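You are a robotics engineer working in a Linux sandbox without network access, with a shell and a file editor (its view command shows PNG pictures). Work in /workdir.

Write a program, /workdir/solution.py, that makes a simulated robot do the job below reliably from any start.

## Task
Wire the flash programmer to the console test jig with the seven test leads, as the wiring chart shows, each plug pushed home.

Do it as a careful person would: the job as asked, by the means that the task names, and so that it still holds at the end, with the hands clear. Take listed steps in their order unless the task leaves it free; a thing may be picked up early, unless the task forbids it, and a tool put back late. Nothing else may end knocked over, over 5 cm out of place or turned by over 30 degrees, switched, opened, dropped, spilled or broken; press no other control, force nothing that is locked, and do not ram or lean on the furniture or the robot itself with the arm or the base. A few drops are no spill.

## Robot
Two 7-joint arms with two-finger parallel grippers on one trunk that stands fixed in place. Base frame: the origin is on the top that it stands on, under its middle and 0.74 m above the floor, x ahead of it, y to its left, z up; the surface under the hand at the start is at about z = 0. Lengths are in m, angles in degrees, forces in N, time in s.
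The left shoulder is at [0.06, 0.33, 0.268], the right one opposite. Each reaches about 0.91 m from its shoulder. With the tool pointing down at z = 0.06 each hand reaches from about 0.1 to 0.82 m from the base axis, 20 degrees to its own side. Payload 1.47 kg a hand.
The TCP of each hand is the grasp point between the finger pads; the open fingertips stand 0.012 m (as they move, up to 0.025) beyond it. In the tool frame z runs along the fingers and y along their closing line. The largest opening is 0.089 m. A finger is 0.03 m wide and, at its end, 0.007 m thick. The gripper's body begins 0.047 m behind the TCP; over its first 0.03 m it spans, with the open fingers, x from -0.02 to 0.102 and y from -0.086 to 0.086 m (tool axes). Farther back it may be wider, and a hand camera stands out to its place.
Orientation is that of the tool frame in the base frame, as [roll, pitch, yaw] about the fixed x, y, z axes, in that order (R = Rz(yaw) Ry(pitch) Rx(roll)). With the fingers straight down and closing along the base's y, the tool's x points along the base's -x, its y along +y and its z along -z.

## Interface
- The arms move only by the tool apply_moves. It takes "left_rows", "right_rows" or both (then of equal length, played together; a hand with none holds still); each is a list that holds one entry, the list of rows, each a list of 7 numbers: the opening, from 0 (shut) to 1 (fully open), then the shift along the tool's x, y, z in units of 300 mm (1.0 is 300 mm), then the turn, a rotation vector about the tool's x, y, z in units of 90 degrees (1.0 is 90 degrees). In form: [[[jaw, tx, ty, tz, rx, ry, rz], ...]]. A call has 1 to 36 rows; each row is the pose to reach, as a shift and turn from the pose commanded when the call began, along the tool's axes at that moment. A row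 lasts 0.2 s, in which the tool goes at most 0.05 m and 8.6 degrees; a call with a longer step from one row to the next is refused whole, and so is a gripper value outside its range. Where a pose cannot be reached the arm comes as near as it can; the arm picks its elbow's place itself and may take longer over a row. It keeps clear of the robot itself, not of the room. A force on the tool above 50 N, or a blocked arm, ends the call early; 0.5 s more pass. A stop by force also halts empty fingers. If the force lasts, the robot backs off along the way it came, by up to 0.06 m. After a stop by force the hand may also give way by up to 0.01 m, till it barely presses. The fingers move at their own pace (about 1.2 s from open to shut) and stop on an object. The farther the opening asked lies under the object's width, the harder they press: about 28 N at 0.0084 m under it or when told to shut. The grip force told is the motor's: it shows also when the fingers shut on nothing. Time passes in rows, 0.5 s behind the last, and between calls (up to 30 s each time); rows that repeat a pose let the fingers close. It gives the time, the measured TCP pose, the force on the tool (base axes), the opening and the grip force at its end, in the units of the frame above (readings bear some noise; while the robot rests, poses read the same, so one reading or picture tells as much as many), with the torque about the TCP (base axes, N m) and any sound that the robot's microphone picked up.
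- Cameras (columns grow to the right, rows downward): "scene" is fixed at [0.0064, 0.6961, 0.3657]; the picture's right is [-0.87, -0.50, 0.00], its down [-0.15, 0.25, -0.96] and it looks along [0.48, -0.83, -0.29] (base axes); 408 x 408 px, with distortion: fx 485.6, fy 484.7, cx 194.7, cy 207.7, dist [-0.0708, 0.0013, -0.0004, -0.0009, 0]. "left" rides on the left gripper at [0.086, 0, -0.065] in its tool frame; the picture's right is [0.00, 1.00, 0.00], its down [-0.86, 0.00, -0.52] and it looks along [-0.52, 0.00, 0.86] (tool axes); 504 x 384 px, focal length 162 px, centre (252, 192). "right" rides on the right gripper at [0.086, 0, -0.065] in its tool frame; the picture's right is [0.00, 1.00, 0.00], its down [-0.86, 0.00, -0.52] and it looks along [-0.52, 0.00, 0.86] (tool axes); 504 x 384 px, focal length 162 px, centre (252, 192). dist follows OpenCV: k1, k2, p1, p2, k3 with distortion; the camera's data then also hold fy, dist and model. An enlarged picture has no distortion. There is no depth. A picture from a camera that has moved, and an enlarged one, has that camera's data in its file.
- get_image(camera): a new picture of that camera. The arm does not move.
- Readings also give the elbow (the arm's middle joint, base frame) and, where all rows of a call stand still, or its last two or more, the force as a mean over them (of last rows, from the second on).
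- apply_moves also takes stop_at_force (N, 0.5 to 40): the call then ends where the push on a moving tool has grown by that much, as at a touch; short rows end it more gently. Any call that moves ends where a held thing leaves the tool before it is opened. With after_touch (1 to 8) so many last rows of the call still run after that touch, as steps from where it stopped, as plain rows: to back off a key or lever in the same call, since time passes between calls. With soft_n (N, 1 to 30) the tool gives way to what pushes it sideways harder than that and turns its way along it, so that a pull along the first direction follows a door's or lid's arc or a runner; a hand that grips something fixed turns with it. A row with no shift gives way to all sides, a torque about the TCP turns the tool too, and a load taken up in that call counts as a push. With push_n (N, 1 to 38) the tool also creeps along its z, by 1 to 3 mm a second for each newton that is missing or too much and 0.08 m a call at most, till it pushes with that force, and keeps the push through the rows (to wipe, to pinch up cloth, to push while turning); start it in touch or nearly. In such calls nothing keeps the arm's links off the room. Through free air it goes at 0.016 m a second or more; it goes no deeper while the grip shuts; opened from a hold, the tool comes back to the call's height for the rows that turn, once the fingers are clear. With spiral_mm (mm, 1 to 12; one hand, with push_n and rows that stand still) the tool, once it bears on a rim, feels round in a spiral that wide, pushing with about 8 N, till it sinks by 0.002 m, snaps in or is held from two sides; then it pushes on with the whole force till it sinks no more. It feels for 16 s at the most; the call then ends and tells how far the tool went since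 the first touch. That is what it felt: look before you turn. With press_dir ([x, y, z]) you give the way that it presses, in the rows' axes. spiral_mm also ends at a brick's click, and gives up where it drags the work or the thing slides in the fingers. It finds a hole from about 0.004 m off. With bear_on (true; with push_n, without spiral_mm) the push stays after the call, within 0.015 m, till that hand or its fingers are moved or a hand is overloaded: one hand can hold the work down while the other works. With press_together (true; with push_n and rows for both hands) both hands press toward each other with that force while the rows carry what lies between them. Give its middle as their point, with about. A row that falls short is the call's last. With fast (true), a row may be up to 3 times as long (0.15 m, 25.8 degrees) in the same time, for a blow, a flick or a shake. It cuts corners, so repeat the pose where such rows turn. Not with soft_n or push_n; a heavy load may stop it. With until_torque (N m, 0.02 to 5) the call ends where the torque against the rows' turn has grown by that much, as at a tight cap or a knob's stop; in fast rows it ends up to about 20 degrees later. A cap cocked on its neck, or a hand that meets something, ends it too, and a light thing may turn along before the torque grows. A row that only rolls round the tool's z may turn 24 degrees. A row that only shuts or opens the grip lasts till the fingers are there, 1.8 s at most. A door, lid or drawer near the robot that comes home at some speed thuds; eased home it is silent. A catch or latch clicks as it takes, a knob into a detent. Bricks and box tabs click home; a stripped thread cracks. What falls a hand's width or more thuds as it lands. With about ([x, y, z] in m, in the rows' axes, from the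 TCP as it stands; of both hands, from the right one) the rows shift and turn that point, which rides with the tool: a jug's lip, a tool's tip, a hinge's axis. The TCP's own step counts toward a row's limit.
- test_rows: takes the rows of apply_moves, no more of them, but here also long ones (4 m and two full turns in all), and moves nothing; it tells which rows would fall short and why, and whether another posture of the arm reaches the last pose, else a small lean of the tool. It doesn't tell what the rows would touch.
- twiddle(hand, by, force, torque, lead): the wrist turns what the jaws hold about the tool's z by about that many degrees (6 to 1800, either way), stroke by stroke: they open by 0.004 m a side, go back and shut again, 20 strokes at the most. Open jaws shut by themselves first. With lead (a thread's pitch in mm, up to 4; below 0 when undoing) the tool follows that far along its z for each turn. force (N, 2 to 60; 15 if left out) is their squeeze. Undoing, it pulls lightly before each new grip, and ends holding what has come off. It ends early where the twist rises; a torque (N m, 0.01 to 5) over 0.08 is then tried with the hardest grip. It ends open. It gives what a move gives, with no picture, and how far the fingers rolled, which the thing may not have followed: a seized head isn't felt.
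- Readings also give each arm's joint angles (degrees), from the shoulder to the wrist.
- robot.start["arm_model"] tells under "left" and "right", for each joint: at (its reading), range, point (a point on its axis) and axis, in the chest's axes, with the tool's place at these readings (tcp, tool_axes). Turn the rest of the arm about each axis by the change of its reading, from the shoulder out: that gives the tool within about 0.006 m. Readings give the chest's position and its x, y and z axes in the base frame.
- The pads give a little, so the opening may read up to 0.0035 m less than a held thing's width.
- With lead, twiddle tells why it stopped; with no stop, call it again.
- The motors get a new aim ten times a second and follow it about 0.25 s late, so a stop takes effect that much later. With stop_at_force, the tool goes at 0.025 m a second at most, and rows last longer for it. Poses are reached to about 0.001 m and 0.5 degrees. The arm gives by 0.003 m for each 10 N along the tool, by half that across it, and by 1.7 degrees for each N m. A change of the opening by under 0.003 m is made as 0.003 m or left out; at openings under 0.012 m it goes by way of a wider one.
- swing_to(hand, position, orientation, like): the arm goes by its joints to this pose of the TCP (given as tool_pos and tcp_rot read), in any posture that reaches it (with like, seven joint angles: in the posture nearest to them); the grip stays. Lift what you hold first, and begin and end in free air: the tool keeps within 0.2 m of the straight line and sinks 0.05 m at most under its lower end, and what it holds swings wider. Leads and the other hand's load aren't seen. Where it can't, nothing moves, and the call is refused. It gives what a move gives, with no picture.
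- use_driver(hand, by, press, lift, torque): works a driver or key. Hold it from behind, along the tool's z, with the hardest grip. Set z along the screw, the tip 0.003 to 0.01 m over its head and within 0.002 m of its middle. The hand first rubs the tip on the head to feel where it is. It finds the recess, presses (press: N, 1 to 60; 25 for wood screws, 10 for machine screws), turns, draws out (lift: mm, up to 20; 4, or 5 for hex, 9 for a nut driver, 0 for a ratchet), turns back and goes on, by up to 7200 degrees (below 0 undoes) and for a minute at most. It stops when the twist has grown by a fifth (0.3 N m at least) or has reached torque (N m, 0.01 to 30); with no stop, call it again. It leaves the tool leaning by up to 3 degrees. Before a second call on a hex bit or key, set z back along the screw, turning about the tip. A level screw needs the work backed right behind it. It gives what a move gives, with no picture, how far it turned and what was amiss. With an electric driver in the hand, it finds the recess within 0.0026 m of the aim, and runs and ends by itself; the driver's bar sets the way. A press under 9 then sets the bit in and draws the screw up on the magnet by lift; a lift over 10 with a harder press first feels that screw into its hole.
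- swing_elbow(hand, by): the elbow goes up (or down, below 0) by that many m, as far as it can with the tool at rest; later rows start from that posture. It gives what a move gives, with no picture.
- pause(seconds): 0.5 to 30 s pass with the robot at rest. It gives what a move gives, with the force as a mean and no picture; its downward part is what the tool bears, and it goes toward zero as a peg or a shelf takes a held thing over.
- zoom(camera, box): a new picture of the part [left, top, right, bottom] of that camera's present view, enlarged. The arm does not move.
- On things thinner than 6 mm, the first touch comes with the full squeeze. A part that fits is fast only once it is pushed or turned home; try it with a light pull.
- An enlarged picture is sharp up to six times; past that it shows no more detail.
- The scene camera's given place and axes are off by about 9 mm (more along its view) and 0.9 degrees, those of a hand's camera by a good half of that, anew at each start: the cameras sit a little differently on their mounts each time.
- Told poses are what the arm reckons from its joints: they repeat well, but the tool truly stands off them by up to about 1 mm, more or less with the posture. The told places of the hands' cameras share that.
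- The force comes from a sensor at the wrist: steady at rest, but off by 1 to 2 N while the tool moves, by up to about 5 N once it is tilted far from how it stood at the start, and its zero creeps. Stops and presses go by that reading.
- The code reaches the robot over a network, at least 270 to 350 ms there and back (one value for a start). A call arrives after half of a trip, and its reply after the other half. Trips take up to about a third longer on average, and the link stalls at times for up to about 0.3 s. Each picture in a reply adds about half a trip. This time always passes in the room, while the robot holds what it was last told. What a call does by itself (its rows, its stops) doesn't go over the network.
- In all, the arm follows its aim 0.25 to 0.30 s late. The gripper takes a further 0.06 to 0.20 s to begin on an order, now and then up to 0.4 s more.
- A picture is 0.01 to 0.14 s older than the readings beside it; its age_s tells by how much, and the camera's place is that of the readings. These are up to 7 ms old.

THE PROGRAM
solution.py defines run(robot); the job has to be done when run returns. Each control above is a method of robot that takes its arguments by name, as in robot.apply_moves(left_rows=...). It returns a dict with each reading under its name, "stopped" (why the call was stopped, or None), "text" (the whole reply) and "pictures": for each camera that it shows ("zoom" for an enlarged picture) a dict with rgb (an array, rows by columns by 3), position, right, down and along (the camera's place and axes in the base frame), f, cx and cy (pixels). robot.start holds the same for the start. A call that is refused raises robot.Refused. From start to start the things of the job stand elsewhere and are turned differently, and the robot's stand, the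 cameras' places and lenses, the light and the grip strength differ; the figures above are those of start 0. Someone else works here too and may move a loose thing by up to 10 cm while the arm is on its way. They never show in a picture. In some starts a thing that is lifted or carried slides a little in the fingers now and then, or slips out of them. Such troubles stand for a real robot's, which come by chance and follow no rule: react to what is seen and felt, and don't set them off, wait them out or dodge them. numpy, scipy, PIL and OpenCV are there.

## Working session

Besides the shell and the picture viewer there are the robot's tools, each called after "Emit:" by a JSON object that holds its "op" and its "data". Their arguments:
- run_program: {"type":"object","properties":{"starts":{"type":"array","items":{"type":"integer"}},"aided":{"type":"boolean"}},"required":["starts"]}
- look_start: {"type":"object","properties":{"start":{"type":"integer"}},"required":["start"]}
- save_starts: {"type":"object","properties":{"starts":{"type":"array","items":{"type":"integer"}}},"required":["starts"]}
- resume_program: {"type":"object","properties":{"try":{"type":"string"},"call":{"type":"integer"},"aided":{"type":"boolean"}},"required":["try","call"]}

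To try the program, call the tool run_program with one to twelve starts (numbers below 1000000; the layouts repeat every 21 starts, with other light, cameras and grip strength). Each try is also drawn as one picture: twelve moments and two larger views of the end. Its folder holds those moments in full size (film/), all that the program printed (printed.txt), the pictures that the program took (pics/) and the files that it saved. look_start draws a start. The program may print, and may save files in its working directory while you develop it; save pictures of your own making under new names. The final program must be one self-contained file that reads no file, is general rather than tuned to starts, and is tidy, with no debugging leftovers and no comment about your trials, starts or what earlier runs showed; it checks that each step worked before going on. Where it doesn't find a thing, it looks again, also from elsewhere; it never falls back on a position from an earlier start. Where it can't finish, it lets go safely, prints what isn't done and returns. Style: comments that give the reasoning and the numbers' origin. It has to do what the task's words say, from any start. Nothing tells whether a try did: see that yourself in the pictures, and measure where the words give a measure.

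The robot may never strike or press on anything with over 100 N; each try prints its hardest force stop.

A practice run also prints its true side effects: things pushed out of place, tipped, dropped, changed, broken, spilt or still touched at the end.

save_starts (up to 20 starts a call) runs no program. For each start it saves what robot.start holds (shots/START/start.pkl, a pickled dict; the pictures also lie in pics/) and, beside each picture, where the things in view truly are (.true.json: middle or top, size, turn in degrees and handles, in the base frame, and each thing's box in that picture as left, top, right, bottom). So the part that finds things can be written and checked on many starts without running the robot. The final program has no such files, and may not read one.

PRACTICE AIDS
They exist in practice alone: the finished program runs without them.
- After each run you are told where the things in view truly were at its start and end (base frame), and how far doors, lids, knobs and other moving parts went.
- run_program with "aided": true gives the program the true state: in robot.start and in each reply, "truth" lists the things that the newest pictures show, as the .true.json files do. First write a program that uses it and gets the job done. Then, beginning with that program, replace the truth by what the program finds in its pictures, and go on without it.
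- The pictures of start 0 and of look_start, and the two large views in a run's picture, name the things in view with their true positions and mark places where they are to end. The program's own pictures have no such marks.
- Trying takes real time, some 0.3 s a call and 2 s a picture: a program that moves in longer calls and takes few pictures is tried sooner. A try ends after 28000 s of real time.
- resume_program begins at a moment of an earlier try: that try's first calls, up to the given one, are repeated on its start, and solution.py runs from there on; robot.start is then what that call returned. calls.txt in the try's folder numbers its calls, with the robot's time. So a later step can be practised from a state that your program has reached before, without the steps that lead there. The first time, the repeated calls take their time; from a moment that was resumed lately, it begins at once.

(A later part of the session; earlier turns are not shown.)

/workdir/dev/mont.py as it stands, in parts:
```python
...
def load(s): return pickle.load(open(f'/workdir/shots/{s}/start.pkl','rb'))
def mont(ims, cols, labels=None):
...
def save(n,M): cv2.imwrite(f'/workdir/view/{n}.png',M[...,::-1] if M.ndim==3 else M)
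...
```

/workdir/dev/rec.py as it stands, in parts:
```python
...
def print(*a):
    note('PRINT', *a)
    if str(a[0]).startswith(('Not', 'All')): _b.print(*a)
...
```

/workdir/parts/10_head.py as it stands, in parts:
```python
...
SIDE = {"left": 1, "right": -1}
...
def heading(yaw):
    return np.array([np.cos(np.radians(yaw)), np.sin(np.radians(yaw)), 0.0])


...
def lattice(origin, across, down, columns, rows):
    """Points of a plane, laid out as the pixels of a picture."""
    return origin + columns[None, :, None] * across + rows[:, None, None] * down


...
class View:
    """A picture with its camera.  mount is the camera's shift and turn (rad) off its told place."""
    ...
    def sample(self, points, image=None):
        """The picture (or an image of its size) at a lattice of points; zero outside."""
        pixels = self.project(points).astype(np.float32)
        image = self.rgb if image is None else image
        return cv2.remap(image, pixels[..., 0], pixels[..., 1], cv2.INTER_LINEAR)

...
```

View /workdir/runs/009_start3/film.png

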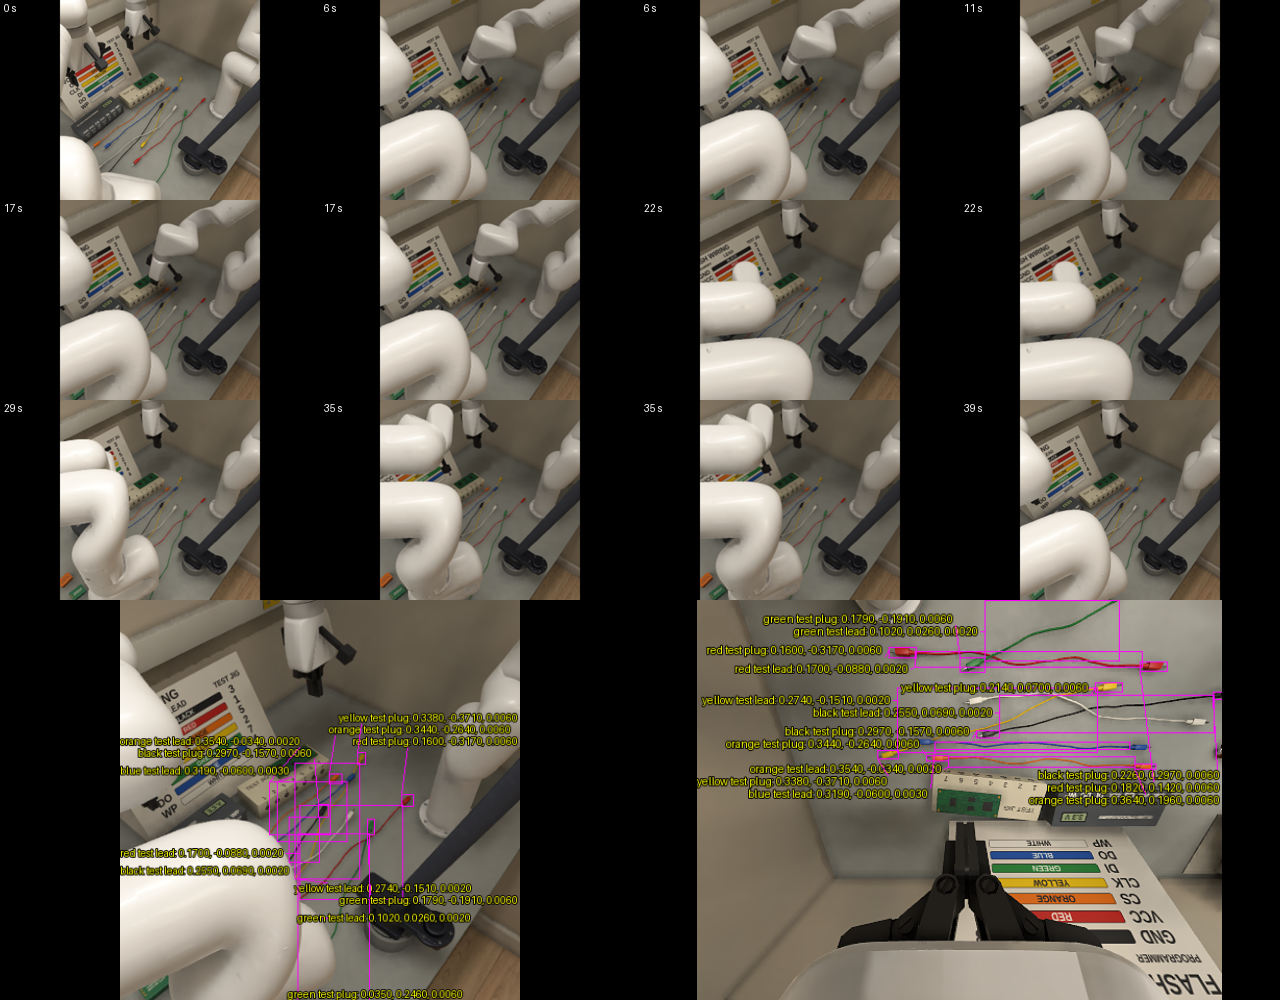

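```bash
cd /workdir && ls runs/004_start0 runs/005_start0 runs/006_start0 runs/008_start0 | tr '\n' ' '; python -c "
from dev.h import *
ims=[L('004_start0',f'g{k}')['rgb'] for k in range(6)]+[L('005_start0',f'i{k}')['rgb'] for k in range(6)]
save('a',mont(ims,3,[f'g{k}' for k in range(6)]+[f'i{k}' for k in range(6)]))
"
```

```text
runs/004_start0: calls.txt film film.png g0.pkl g1.pkl g2.pkl g3.pkl g4.pkl g5.pkl g6.pkl left0.pkl left1.pkl left2.pkl left3.pkl left4.pkl left5.pkl left6.pkl pics printed.txt right0.pkl right1.pkl right2.pkl right3.pkl right4.pkl right5.pkl right6.pkl solution.py  runs/005_start0: calls.txt film film.png i0.pkl i1.pkl i2.pkl i3.pkl i4.pkl i5.pkl pics printed.txt solution.py  runs/006_start0: calls.txt film film.png j0.pkl j1.pkl j2.pkl k.pkl k0_-1.pkl k0_-2.pkl k0_1.pkl k0_2.pkl k0_3.pkl k1.5_0.pkl l.pkl pics printed.txt solution.py  runs/008_start0: a.pkl b.pkl c.pkl calls.txt film film.png log.txt pics printed.txt solution.py 
```

View /workdir/view/a.png

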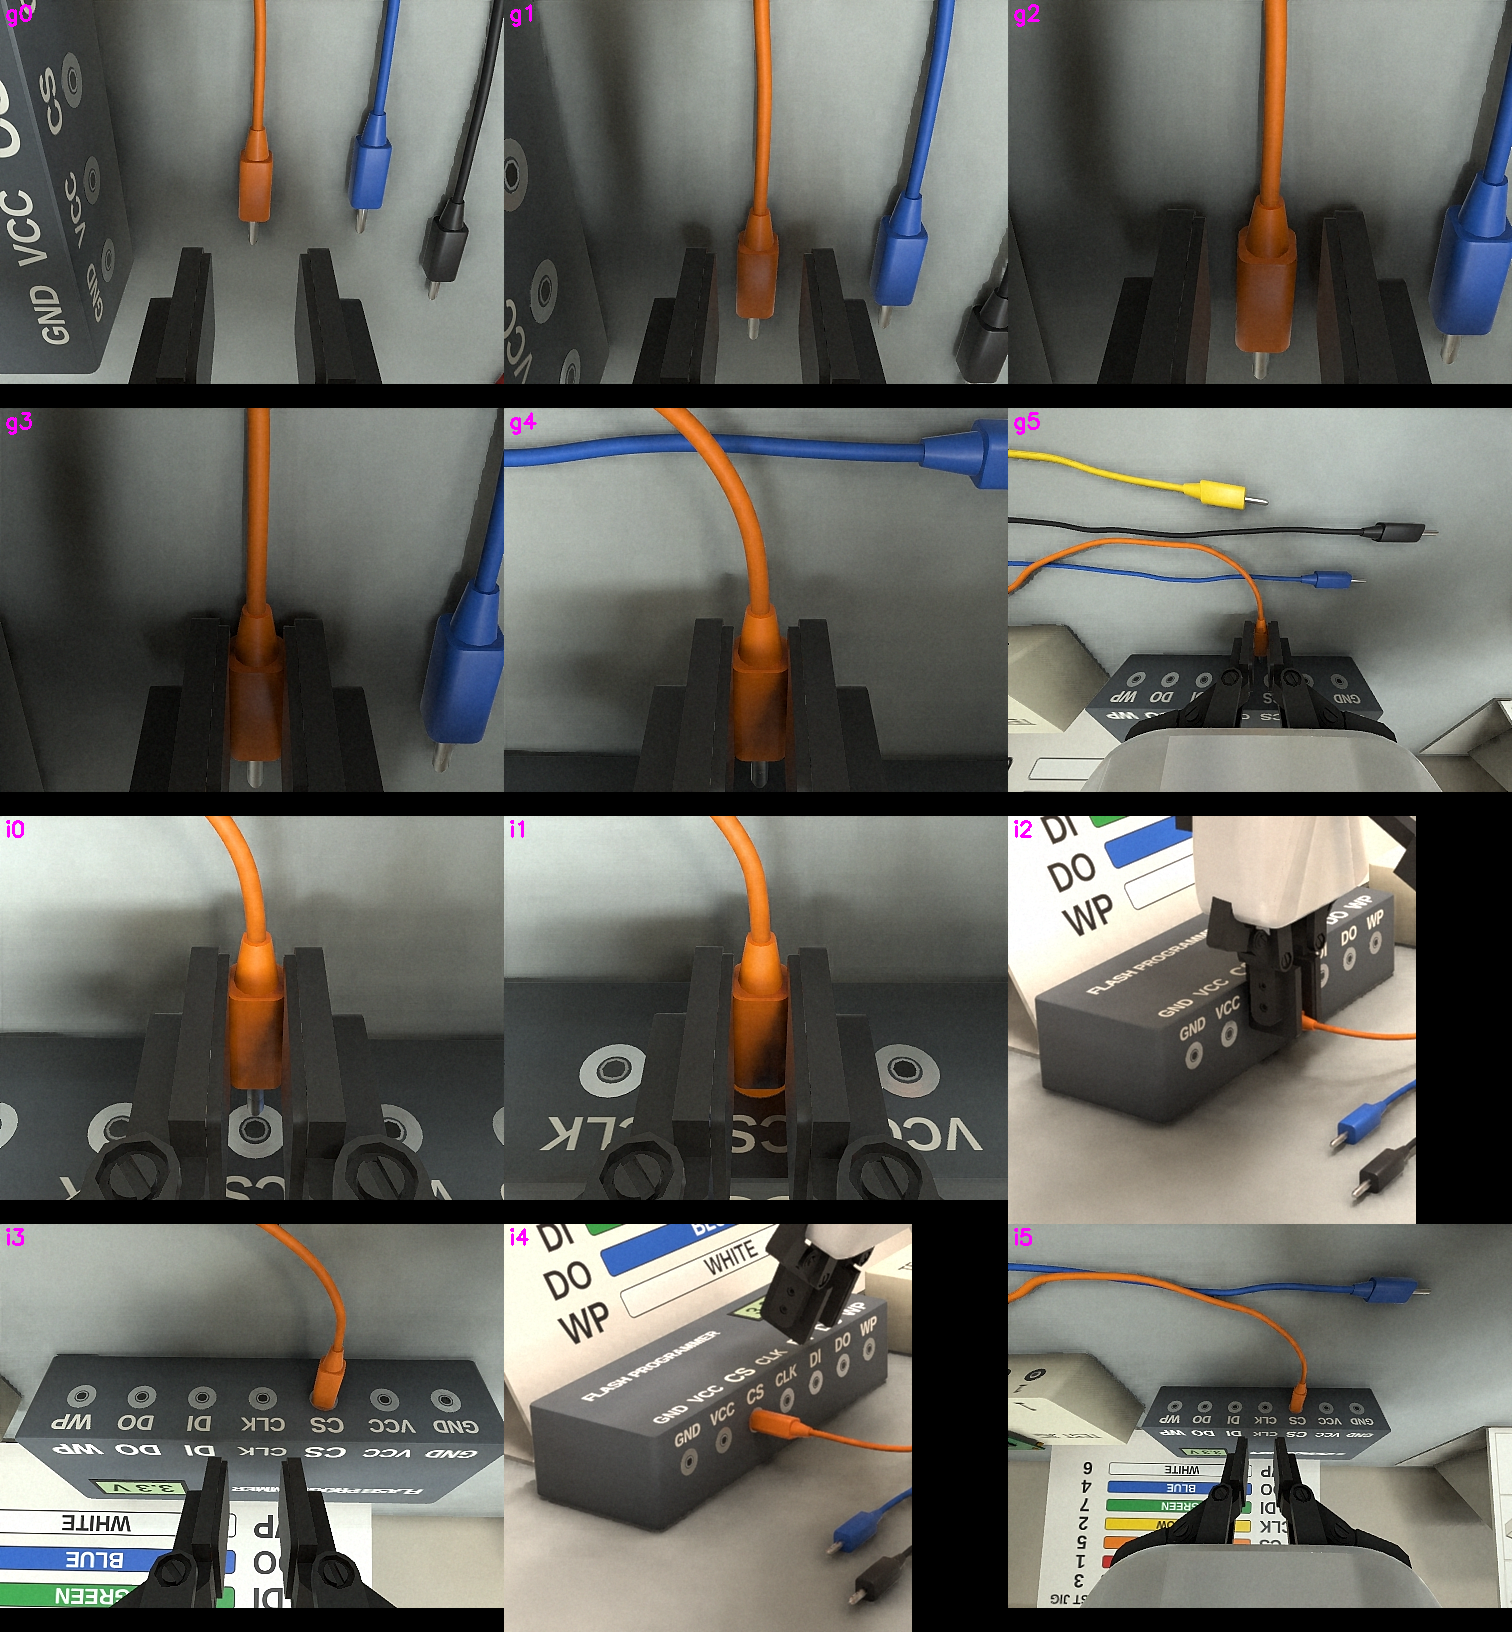

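```bash
cd /workdir && cat > dev/e1.py <<'E'
from dev.h import *
runs=[r[5:] for r in sorted(glob.glob('runs/009*')) if cal(r[5:])]
G=lattice(np.array([0,0,0.004]),heading(-90),heading(180),np.arange(-0.48,0.52,0.001),np.arange(-0.50,-0.08,0.001))
ims=[];H=np.zeros((300,720),np.float32)
for r in runs:
    c=cal(r); out=None
    for h,k in (('left',11),('right',12)):
        v=View(P(r,k),c[h][1]); im=v.sample(G); bg=cv2.medianBlur(im,45)
        ratio=(im+1.)/(bg+1.)
        out=ratio if out is None else np.where(G[...,1:2]>0,out,ratio)
        hsv=cv2.cvtColor(ratio.astype(np.float32),cv2.COLOR_RGB2HSV)
        m=(G[...,1]*SIDE[h]>0)&(G[...,1]<0.28)&(G[...,1]>-0.45)&(G[...,0]<c['right'][0][0]-0.03)&(G[...,0]>0.13)
        np.add.at(H,((hsv[...,1][m]*299).astype(int),((hsv[...,0][m]+60)%360*2).astype(int)%720),1)
        print(r,h,np.median(bg[m],0),'white',np.percentile(ratio.min(2)[m],[98,99.5,99.9]),'black',np.percentile(ratio.max(2)[m],[2,.5,.1]))
    ims.append(np.clip(out*150,0,255).astype(np.uint8))
save('a',mont(ims[:6],2,runs))
save('b',np.clip(np.log1p(H)*60,0,255).astype(np.uint8))
E
python dev/e1.py
```

```text
009_start10 left [162. 163. 160.] white [1.0368 1.3038 1.4286] black [0.8683 0.7024 0.5887]
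009_start10 right [179. 175. 170.] white [1.0419 1.2353 1.4971] black [0.7879 0.5621 0.3819]
009_start12 left [177. 171. 156.] white [1.0424 1.3404 1.5008] black [0.7198 0.3977 0.2944]
009_start12 right [148. 140. 125.] white [1.0556 1.3141 1.6293] black [0.7704 0.5103 0.4   ]
009_start14 left [139. 136. 127.] white [1.0522 1.3671 1.5711] black [0.7143 0.3968 0.2824]
009_start14 right [175. 165. 149.] white [1.0538 1.3264 1.5852] black [0.6461 0.3824 0.3107]
009_start16 left [128. 127. 125.] white [1.04   1.2656 1.375 ] black [0.7442 0.4881 0.3801]
009_start16 right [141. 137. 132.] white [1.0504 1.1547 1.5556] black [0.7355 0.3551 0.1636]
009_start19 left [165. 162. 148.] white [1.04   1.2695 1.4624] black [0.7829 0.6358 0.5663]
009_start19 right [154. 144. 127.] white [1.0379 1.2118 1.4539] black [0.8171 0.5809 0.4511]
009_start20 left [145. 141. 130.] white [1.0647 1.3791 1.5435] black [0.6333 0.3134 0.252 ]
009_start20 right [131. 132. 124.] white [1.0625 1.2986 1.5226] black [0.6786 0.4842 0.3625]
009_start3 left [171. 169. 157.] white [1.0702 1.4674 1.5487] black [0.6514 0.2718 0.2081]
009_start3 right [177. 169. 152.] white [1.052  1.2755 1.4222] black [0.7056 0.4571 0.2433]
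009_start6 left [181. 166. 142.] white [1.0994 1.3355 1.454 ] black [0.7751 0.6344 0.5588]
009_start6 right [168. 166. 150.] white [1.0588 1.3138 1.4671] black [0.6545 0.3981 0.3186]
009_start7 left [148. 145. 128.] white [1.0479 1.433  1.5778] black [0.6526 0.381  0.2964]
009_start7 right [157. 151. 130.] white [1.0435 1.3082 1.508 ] black [0.7765 0.5308 0.3701]
009_start8 left [152. 147. 139.] white [1.0507 1.2485 1.4964] black [0.6415 0.3661 0.2958]
009_start8 right [149. 142. 129.] white [1.0562 1.3563 1.5368] black [0.743  0.5244 0.3636]
009_start9 left [163. 153. 133.] white [1.0455 1.2263 1.3079] black [0.6818 0.4821 0.4037]
009_start9 right [151. 138. 118.] white [1.0357 1.1148 1.5319] black [0.75   0.5123 0.4014]
```

View /workdir/view/a.png

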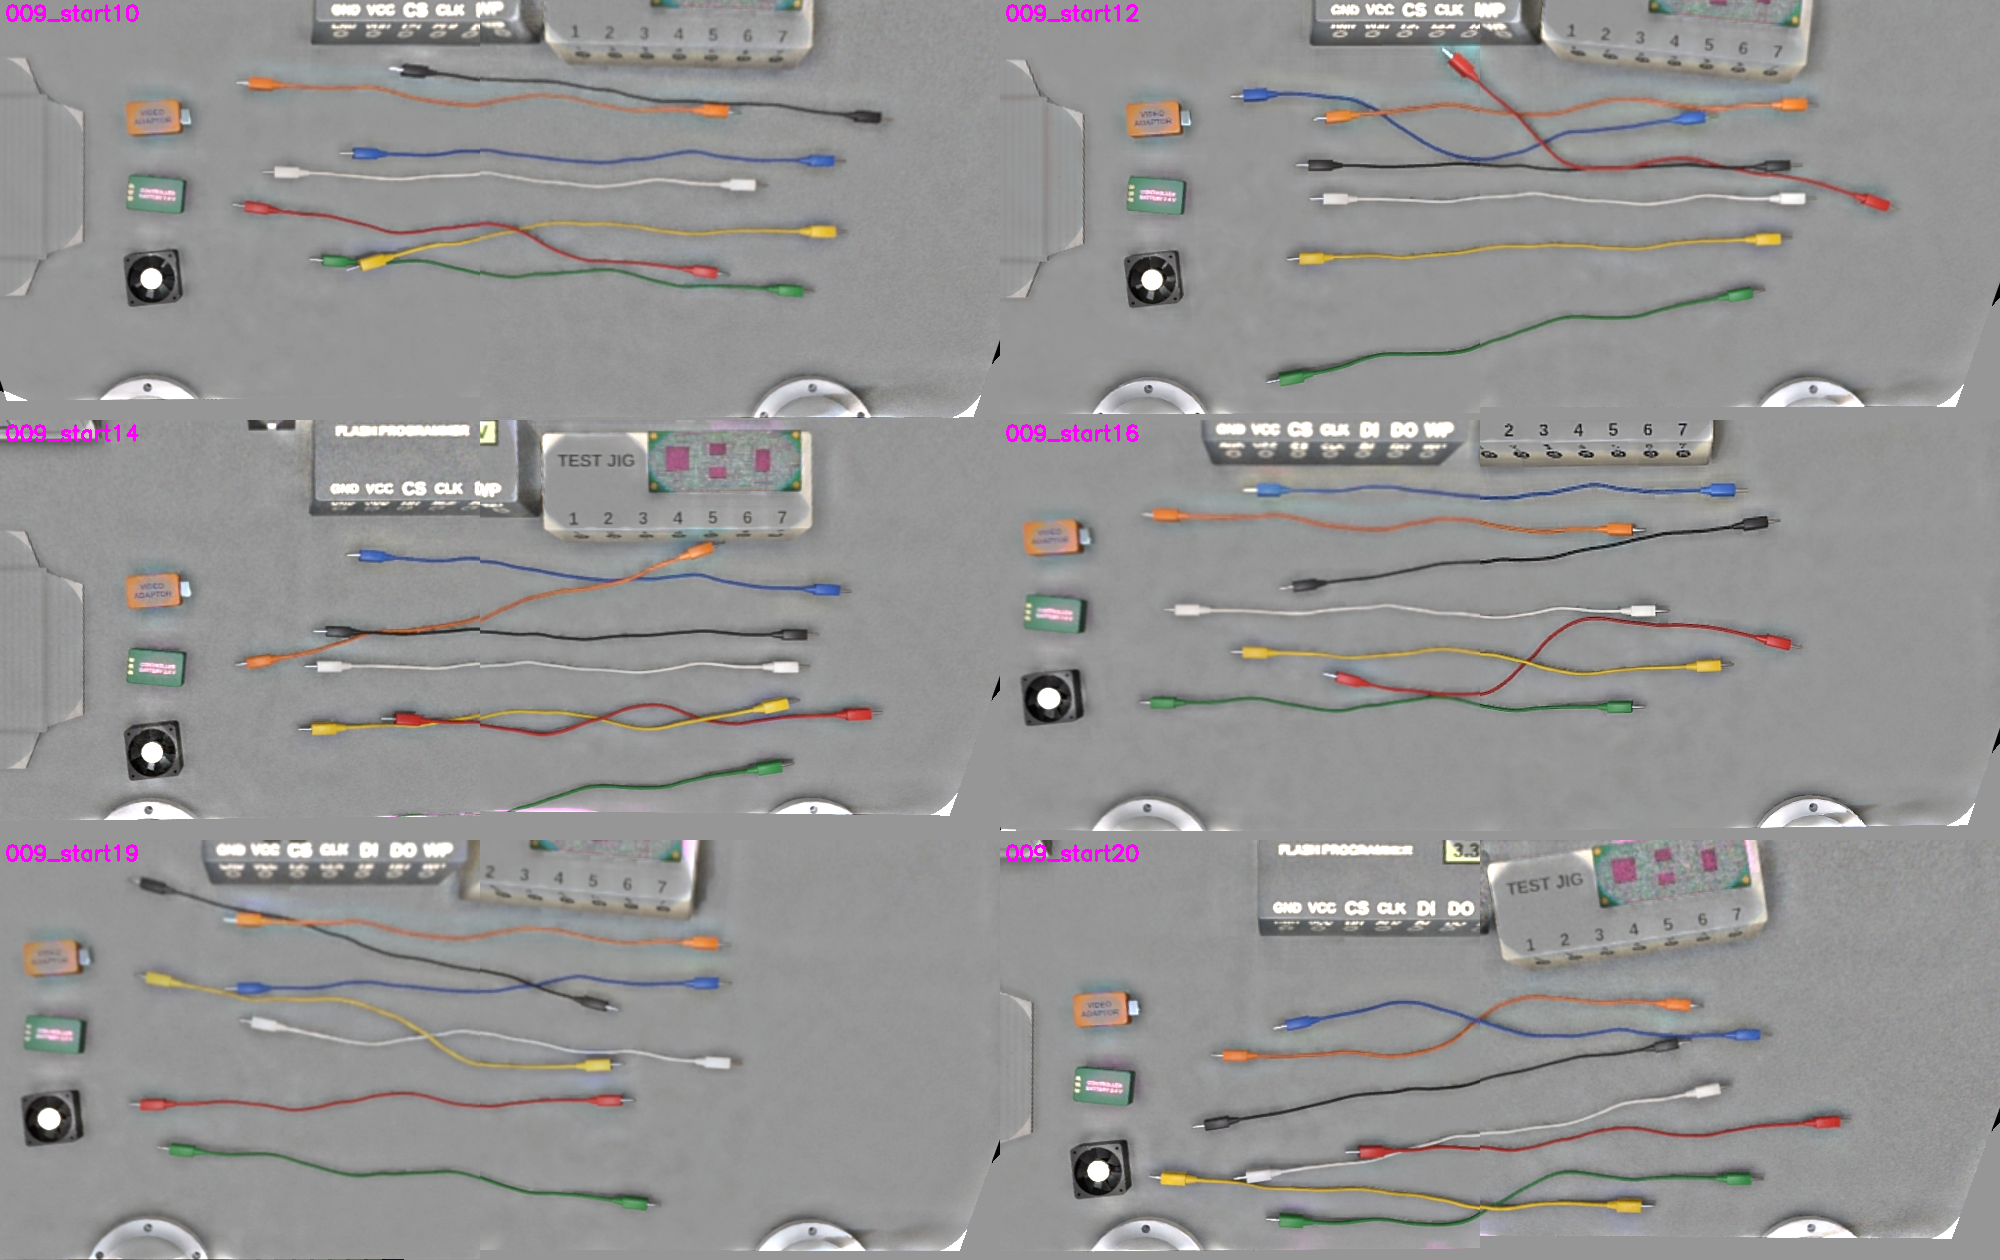

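View /workdir/view/b.png

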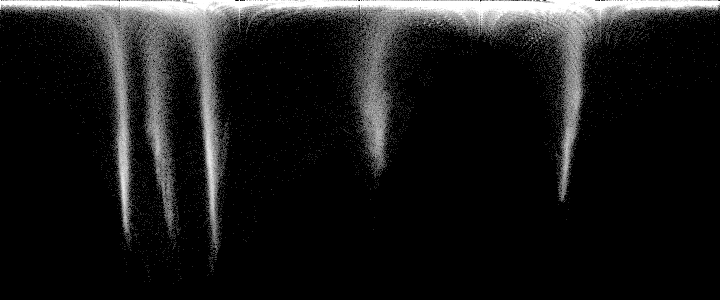

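```bash
cd /workdir && sed -n '/^def run/,$p' runs/006_start0/solution.py | head -50; cut -c1-170 runs/006_start0/printed.txt | head -90
```

```text
def run(robot):
    b=Bot(robot); h='left'
    def extra(r): print('   ',[l for l in r['text'].split('\n') if not l.startswith(('left_','right_','chest','time','left joints','right joints'))], r.get('left_mean force'), r['left_ft_torque'])
    b.jaw[h]=0
    b.move(h,[0.40,0.04,0.07],down(0),jaw=0,hold=1)
    b.move('right',[0.40,-0.10,0.07],down(0)@Rot.from_euler('x',-50,degrees=True).as_matrix(),hold=1)
    p=b.snap('j0','right')
    def box(p,X,w):
        d=np.array(X)-p['position']; u=252+162*d@p['right']/(d@p['along']); v=192+162*d@p['down']/(d@p['along'])
        u=np.clip(u,w,504-w); v=np.clip(v,w,384-w)
        return [int(u-w),int(v-w*.76),int(u+w),int(v+w*.76)]
    b.snap('j1','right',box(p,[0.40,0.04,0.055],42))
    b.snap('j2','right',box(p,[0.40,0.04,0.1],100))
    b.move('right',[0.40,-0.2,0.12],down(0),hold=1)
    for dy,dz in [(0,1),(0,2),(0,-1),(0,-2),(1.5,0),(0,3)]:
        y,z=0.085+dy/1000,0.0509+dz/1000
        print('offset',dy,dz)
        b.move(h,[0.423,y,z],down(0),hold=1,quiet=True)
        r=b.move(h,[0.438,y,z],down(0),step=0.002,hold=2); extra(r)
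        b.snap(f'k{dy}_{dz}',h,[210,200,294,264])
        r=b.move(h,[0.423,y,z],down(0),step=0.005,meas=False,quiet=True)
    t=time.time()
    r=b.last=robot.apply_moves(left_rows=[[[0,0,0,0,0,0,0]]*2],push_n=20,spiral_mm=4,press_dir=[-1,0,0]); print(r['text'],time.time()-t)
    b.snap('k',h,[210,200,294,264])
    p,R=b.pose(h); b.cmd[h]=(p,R)
    r=b.move(h,p+[0.012,0,0],step=0.003,hold=2,meas=False); extra(r)
    for dx in (0,-0.003,-0.006,-0.009,-0.012):
        r=b.move(h,p+[dx,0,0],step=0.003,hold=2,meas=False); extra(r)
    b.snap('l',h,[210,200,294,264])
left to [0.4  0.04 0.07] -> [0.4005, 0.0398, 0.0699] [-179.9, 0.0, 179.8] F [0.3, -0.1, 0.1] w 0.011 None t 68.0 real 4.6 []
right to [ 0.4  -0.1   0.07] -> [0.4037, -0.1157, 0.0848] [134.5, -0.9, 178.5] F [-1.6, 0.5, 0.6] w 0.0262 stopped in row 8 (right hand): the force on the tool passed its
right to [ 0.4  -0.2   0.12] -> [0.401, -0.2001, 0.1205] [-179.7, 0.1, 179.8] F [0.0, 0.0, 0.2] w 0.0262 None t 74.2 real 3.8 []
offset 0 1
left to [0.438  0.085  0.0519] -> [0.4346, 0.0851, 0.051] [179.7, -0.1, -179.9] F [-5.4, -0.3, 0.2] w 0.0106 None t 78.5 real 8.2 []
    ['stops so far: 1, the hardest at 50 N'] [-5.48, 0.1, 0.37] [0.01, 0.13, 0.0]
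offset 0 2
left to [0.438  0.085  0.0529] -> [0.4348, 0.0849, 0.0512] [-180.0, -0.4, -179.9] F [-6.3, 0.2, 1.0] w 0.0106 None t 84.8 real 8.2 []
    ['stops so far: 1, the hardest at 50 N'] [-6.12, 0.27, 1.08] [0.05, 0.06, 0.01]
offset 0 -1
left to [0.438  0.085  0.0499] -> [0.4274, 0.0852, 0.0497] [179.3, -1.1, 179.7] F [-20.6, 3.5, 9.1] w 0.011 None t 91.0 real 7.1 []
    ['stops so far: 1, the hardest at 50 N'] [-20.68, 3.51, 9.04] [0.12, 0.22, 0.12]
offset 0 -2
left to [0.438  0.085  0.0489] -> [0.4278, 0.0842, 0.0457] [179.2, -1.1, 179.3] F [-17.9, 0.6, 4.0] w 0.011 None t 97.3 real 7.3 []
    ['stops so far: 1, the hardest at 50 N'] [-17.77, 0.87, 4.26] [0.02, 0.24, 0.01]
offset 1.5 0
left to [0.438  0.0865 0.0509] -> [0.435, 0.0855, 0.0506] [-179.7, -0.3, 179.6] F [-6.1, -2.1, 2.3] w 0.0106 None t 103.5 real 7.9 []
    ['stops so far: 1, the hardest at 50 N'] [-6.09, -2.14, 2.25] [-0.05, 0.09, -0.06]
offset 0 3
left to [0.438  0.085  0.0539] -> [0.4345, 0.0853, 0.0508] [179.9, -0.8, 179.7] F [-3.8, -1.7, -3.6] w 0.0106 None t 109.8 real 8.2 []
    ['stops so far: 1, the hardest at 50 N'] [-3.85, -1.52, -3.68] [-0.02, 0.13, -0.04]
time: 117.4
left_tool_pos: [0.4544, 0.0882, 0.0516]
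left_tcp_rot: [179.6, -1.6, 177.7]
left_wrist_force: [0.0, -0.6, -0.8]
left_mean force: [-8.38, 0.59, 0.57]
left_ft_torque: [-0.02, -0.02, -0.06]
left_grip_width: 0.0106
left_gripper_force: 27.9
left_joint angles: [0.7, 18.8, 30.6, 128.1, -14.7, 38.1, -140.4]
left_elbow: [0.197, 0.3021, 0.5311]
right_tool_pos: [0.4012, -0.1998, 0.1209]
right_tcp_rot: [-179.8, 0.1, 179.9]
right_wrist_force: [-0.3, 0.0, 0.1]
right_mean force: [-0.43, 0.01, 0.21]
right_ft_torque: [0.0, -0.05, 0.0]
right_grip_width: 0.0262
right_gripper_force: 0.0
right_joint angles: [77.8, -18.6, -57.1, 146.7, -22.2, 45.8, -141.9]
right_elbow: [0.089, -0.4039, 0.5551]
left joints allow a turn about the tool's z of: [60.0, -360.0]
the left tool went since the first touch: [0.0229, 0.0029, 0.0003]
chest position: [-0.0001, -0.0001, 0.268]
chest axes: [[1.0, 0.0, 0.0], [0.0, 1.0, 0.0], [0.0, 0.0, 1.0]]
heard: snap
stops so far: 1, the hardest at 50 N
stopped in row 2 (left hand): it sank and bears again, or is held from two sides; the commanded pose is now the measured one 21.413190364837646
left to [0.4664 0.0882 0.0516] -> [0.4546, 0.0882, 0.0518] [179.3, -2.1, 177.2] F [-22.7, 3.6, 12.1] w 0.0106 None t 120.2 real 7.1 []
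    ['stops so far: 1, the hardest at 50 N'] [-22.72, 3.55, 12.03] [-0.09, -0.23, -0.15]
left to [0.4544 0.0882 0.0516] -> [0.4544, 0.0881, 0.0516] [179.6, -1.6, 177.9] F [-0.5, -0.6, 0.1] w 0.0106 None t 122.6 real 6.3 []
    ['stops so far: 1, the hardest at 50 N'] [-0.53, -0.79, 0.04] [-0.02, -0.09, -0.08]
left to [0.4514 0.0882 0.0516] -> [0.4543, 0.0881, 0.0515] [179.7, -1.3, 178.0] F [7.2, -2.4, -3.9] w 0.0106 None t 124.2 real 4.1 []
    ['stops so far: 1, the hardest at 50 N'] [6.93, -2.36, -3.79] [-0.02, -0.06, -0.08]
left to [0.4484 0.0882 0.0516] -> [0.452, 0.0884, 0.0515] [179.7, -1.3, 178.1] F [7.8, -2.3, -3.9] w 0.0106 None t 125.9 real 4.8 []
    ['stops so far: 1, the hardest at 50 N'] [8.06, -2.36, -3.81] [-0.01, -0.12, -0.08]
left to [0.4454 0.0882 0.0516] -> [0.4464, 0.0889, 0.0518] [179.6, -1.6, 178.0] F [2.3, -1.0, -0.6] w 0.0106 None t 127.5 real 4.3 []
    ['stops so far: 1, the hardest at 50 N'] [2.43, -1.11, -0.71] [0.0, -0.04, -0.03]
left to [0.4424 0.0882 0.0516] -> [0.4424, 0.0886, 0.0514] [179.5, -1.7, 178.0] F [0.1, -0.1, 0.0] w 0.0106 None t 129.2 real 4.9 []
    ['heard: pop', 'stops so far: 1, the hardest at 50 N'] [0.08, -0.03, -0.04] [0.01, 0.02, -0.01]
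```

```bash
cd /workdir && sed -n '/^def run/,$p' runs/008_start0/solution.py | head -40; cut -c1-170 runs/008_start0/log.txt | head -60; python -c "
import pickle
d=pickle.load(open('shots/0/start.pkl','rb')); print(d['arm_model']['left']['range'], d['arm_model']['right']['range']); print(d.keys())"
```

```text
def run(robot):
    b=Bot(robot); h='left'
    b.jaw[h]=0
    b.move(h,[0.42,0.145,0.0516],down(0),jaw=0,hold=1)
    r=b.move(h,[0.436,0.145,0.0522],down(0),step=0.003,hold=2); extra(r,h)
    b.snap('a',h,[210,200,294,264])
    for x,z in [(0.439,0.0505),(0.442,0.049),(0.444,0.048),(0.446,0.047),(0.448,0.046),(0.451,0.045),(0.454,0.044)]:
        r=b.move(h,[x,0.145,z],down(0),step=0.002,hold=2,meas=False); extra(r,h)
        if 'snap' in r['text']: break
    b.snap('b',h,[210,200,294,264])
    r=b.move(h,b.pose(h)[0],down(0),hold=2,meas=False); extra(r,h)
    b.snap('c',h,[210,200,294,264])
left to [0.42   0.145  0.0516] -> [0.4204, 0.1455, 0.0514] [179.9, -0.1, -179.9] F [0.1, 0.3, -0.1] w 0.011 None t 68.0 real 6.5 []
left to [0.436  0.145  0.0522] -> [0.434, 0.1451, 0.0511] [179.9, 0.0, 179.9] F [-3.3, 1.1, -0.6] w 0.011 None t 70.5 real 8.7 []
    [] [-3.23, 1.08, -0.65] [0.01, 0.11, 0.02]
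left to [0.439  0.145  0.0505] -> [0.4353, 0.1452, 0.051] [179.8, -0.1, 179.9] F [-9.1, 2.9, 4.8] w 0.011 None t 72.7 real 4.7 []
    [] [-8.98, 2.87, 4.82] [0.04, 0.08, 0.07]
left to [0.442 0.145 0.049] -> [0.4367, 0.1452, 0.0507] [179.8, 0.0, 179.7] F [-14.6, 2.6, 10.8] w 0.011 None t 74.3 real 5.2 []
    [] [-14.56, 2.63, 10.85] [0.06, 0.04, 0.06]
left to [0.444 0.145 0.048] -> [0.4405, 0.145, 0.0506] [179.8, 0.1, 179.9] F [-11.5, 2.2, 10.1] w 0.011 None t 76.0 real 5.1 []
    ['heard: snap'] [-11.56, 2.01, 10.02] [0.04, 0.08, 0.14]
left to [0.4405 0.145  0.0506] -> [0.4405, 0.145, 0.0505] [179.9, 0.2, -180.0] F [-2.7, 1.3, 1.7] w 0.011 None t 78.0 real 5.1 []
    [] [-2.8, 1.26, 1.61] [0.06, 0.08, 0.07]
[[-175.0, 175.0], [-116.0, 118.0], [-175.0, 175.0], [-3.0, 181.0], [-175.0, 175.0], [-95.0, 178.0], [-175.0, 175.0]] [[-175.0, 175.0], [-116.0, 118.0], [-175.0, 175.0], [-3.0, 181.0], [-175.0, 175.0], [-95.0, 178.0], [-175.0, 175.0]]
dict_keys(['stopped', 'text', 'time', 'left_tool_pos', 'left_tcp_rot', 'left_wrist_force', 'left_ft_torque', 'left_grip_width', 'left_gripper_force', 'left_joint angles', 'left_elbow', 'right_tool_pos', 'right_tcp_rot', 'right_wrist_force', 'right_ft_torque', 'right_grip_width', 'right_gripper_force', 'right_joint angles', 'right_elbow', 'chest position', 'chest axes', 'pictures', 'arm_model'])
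```

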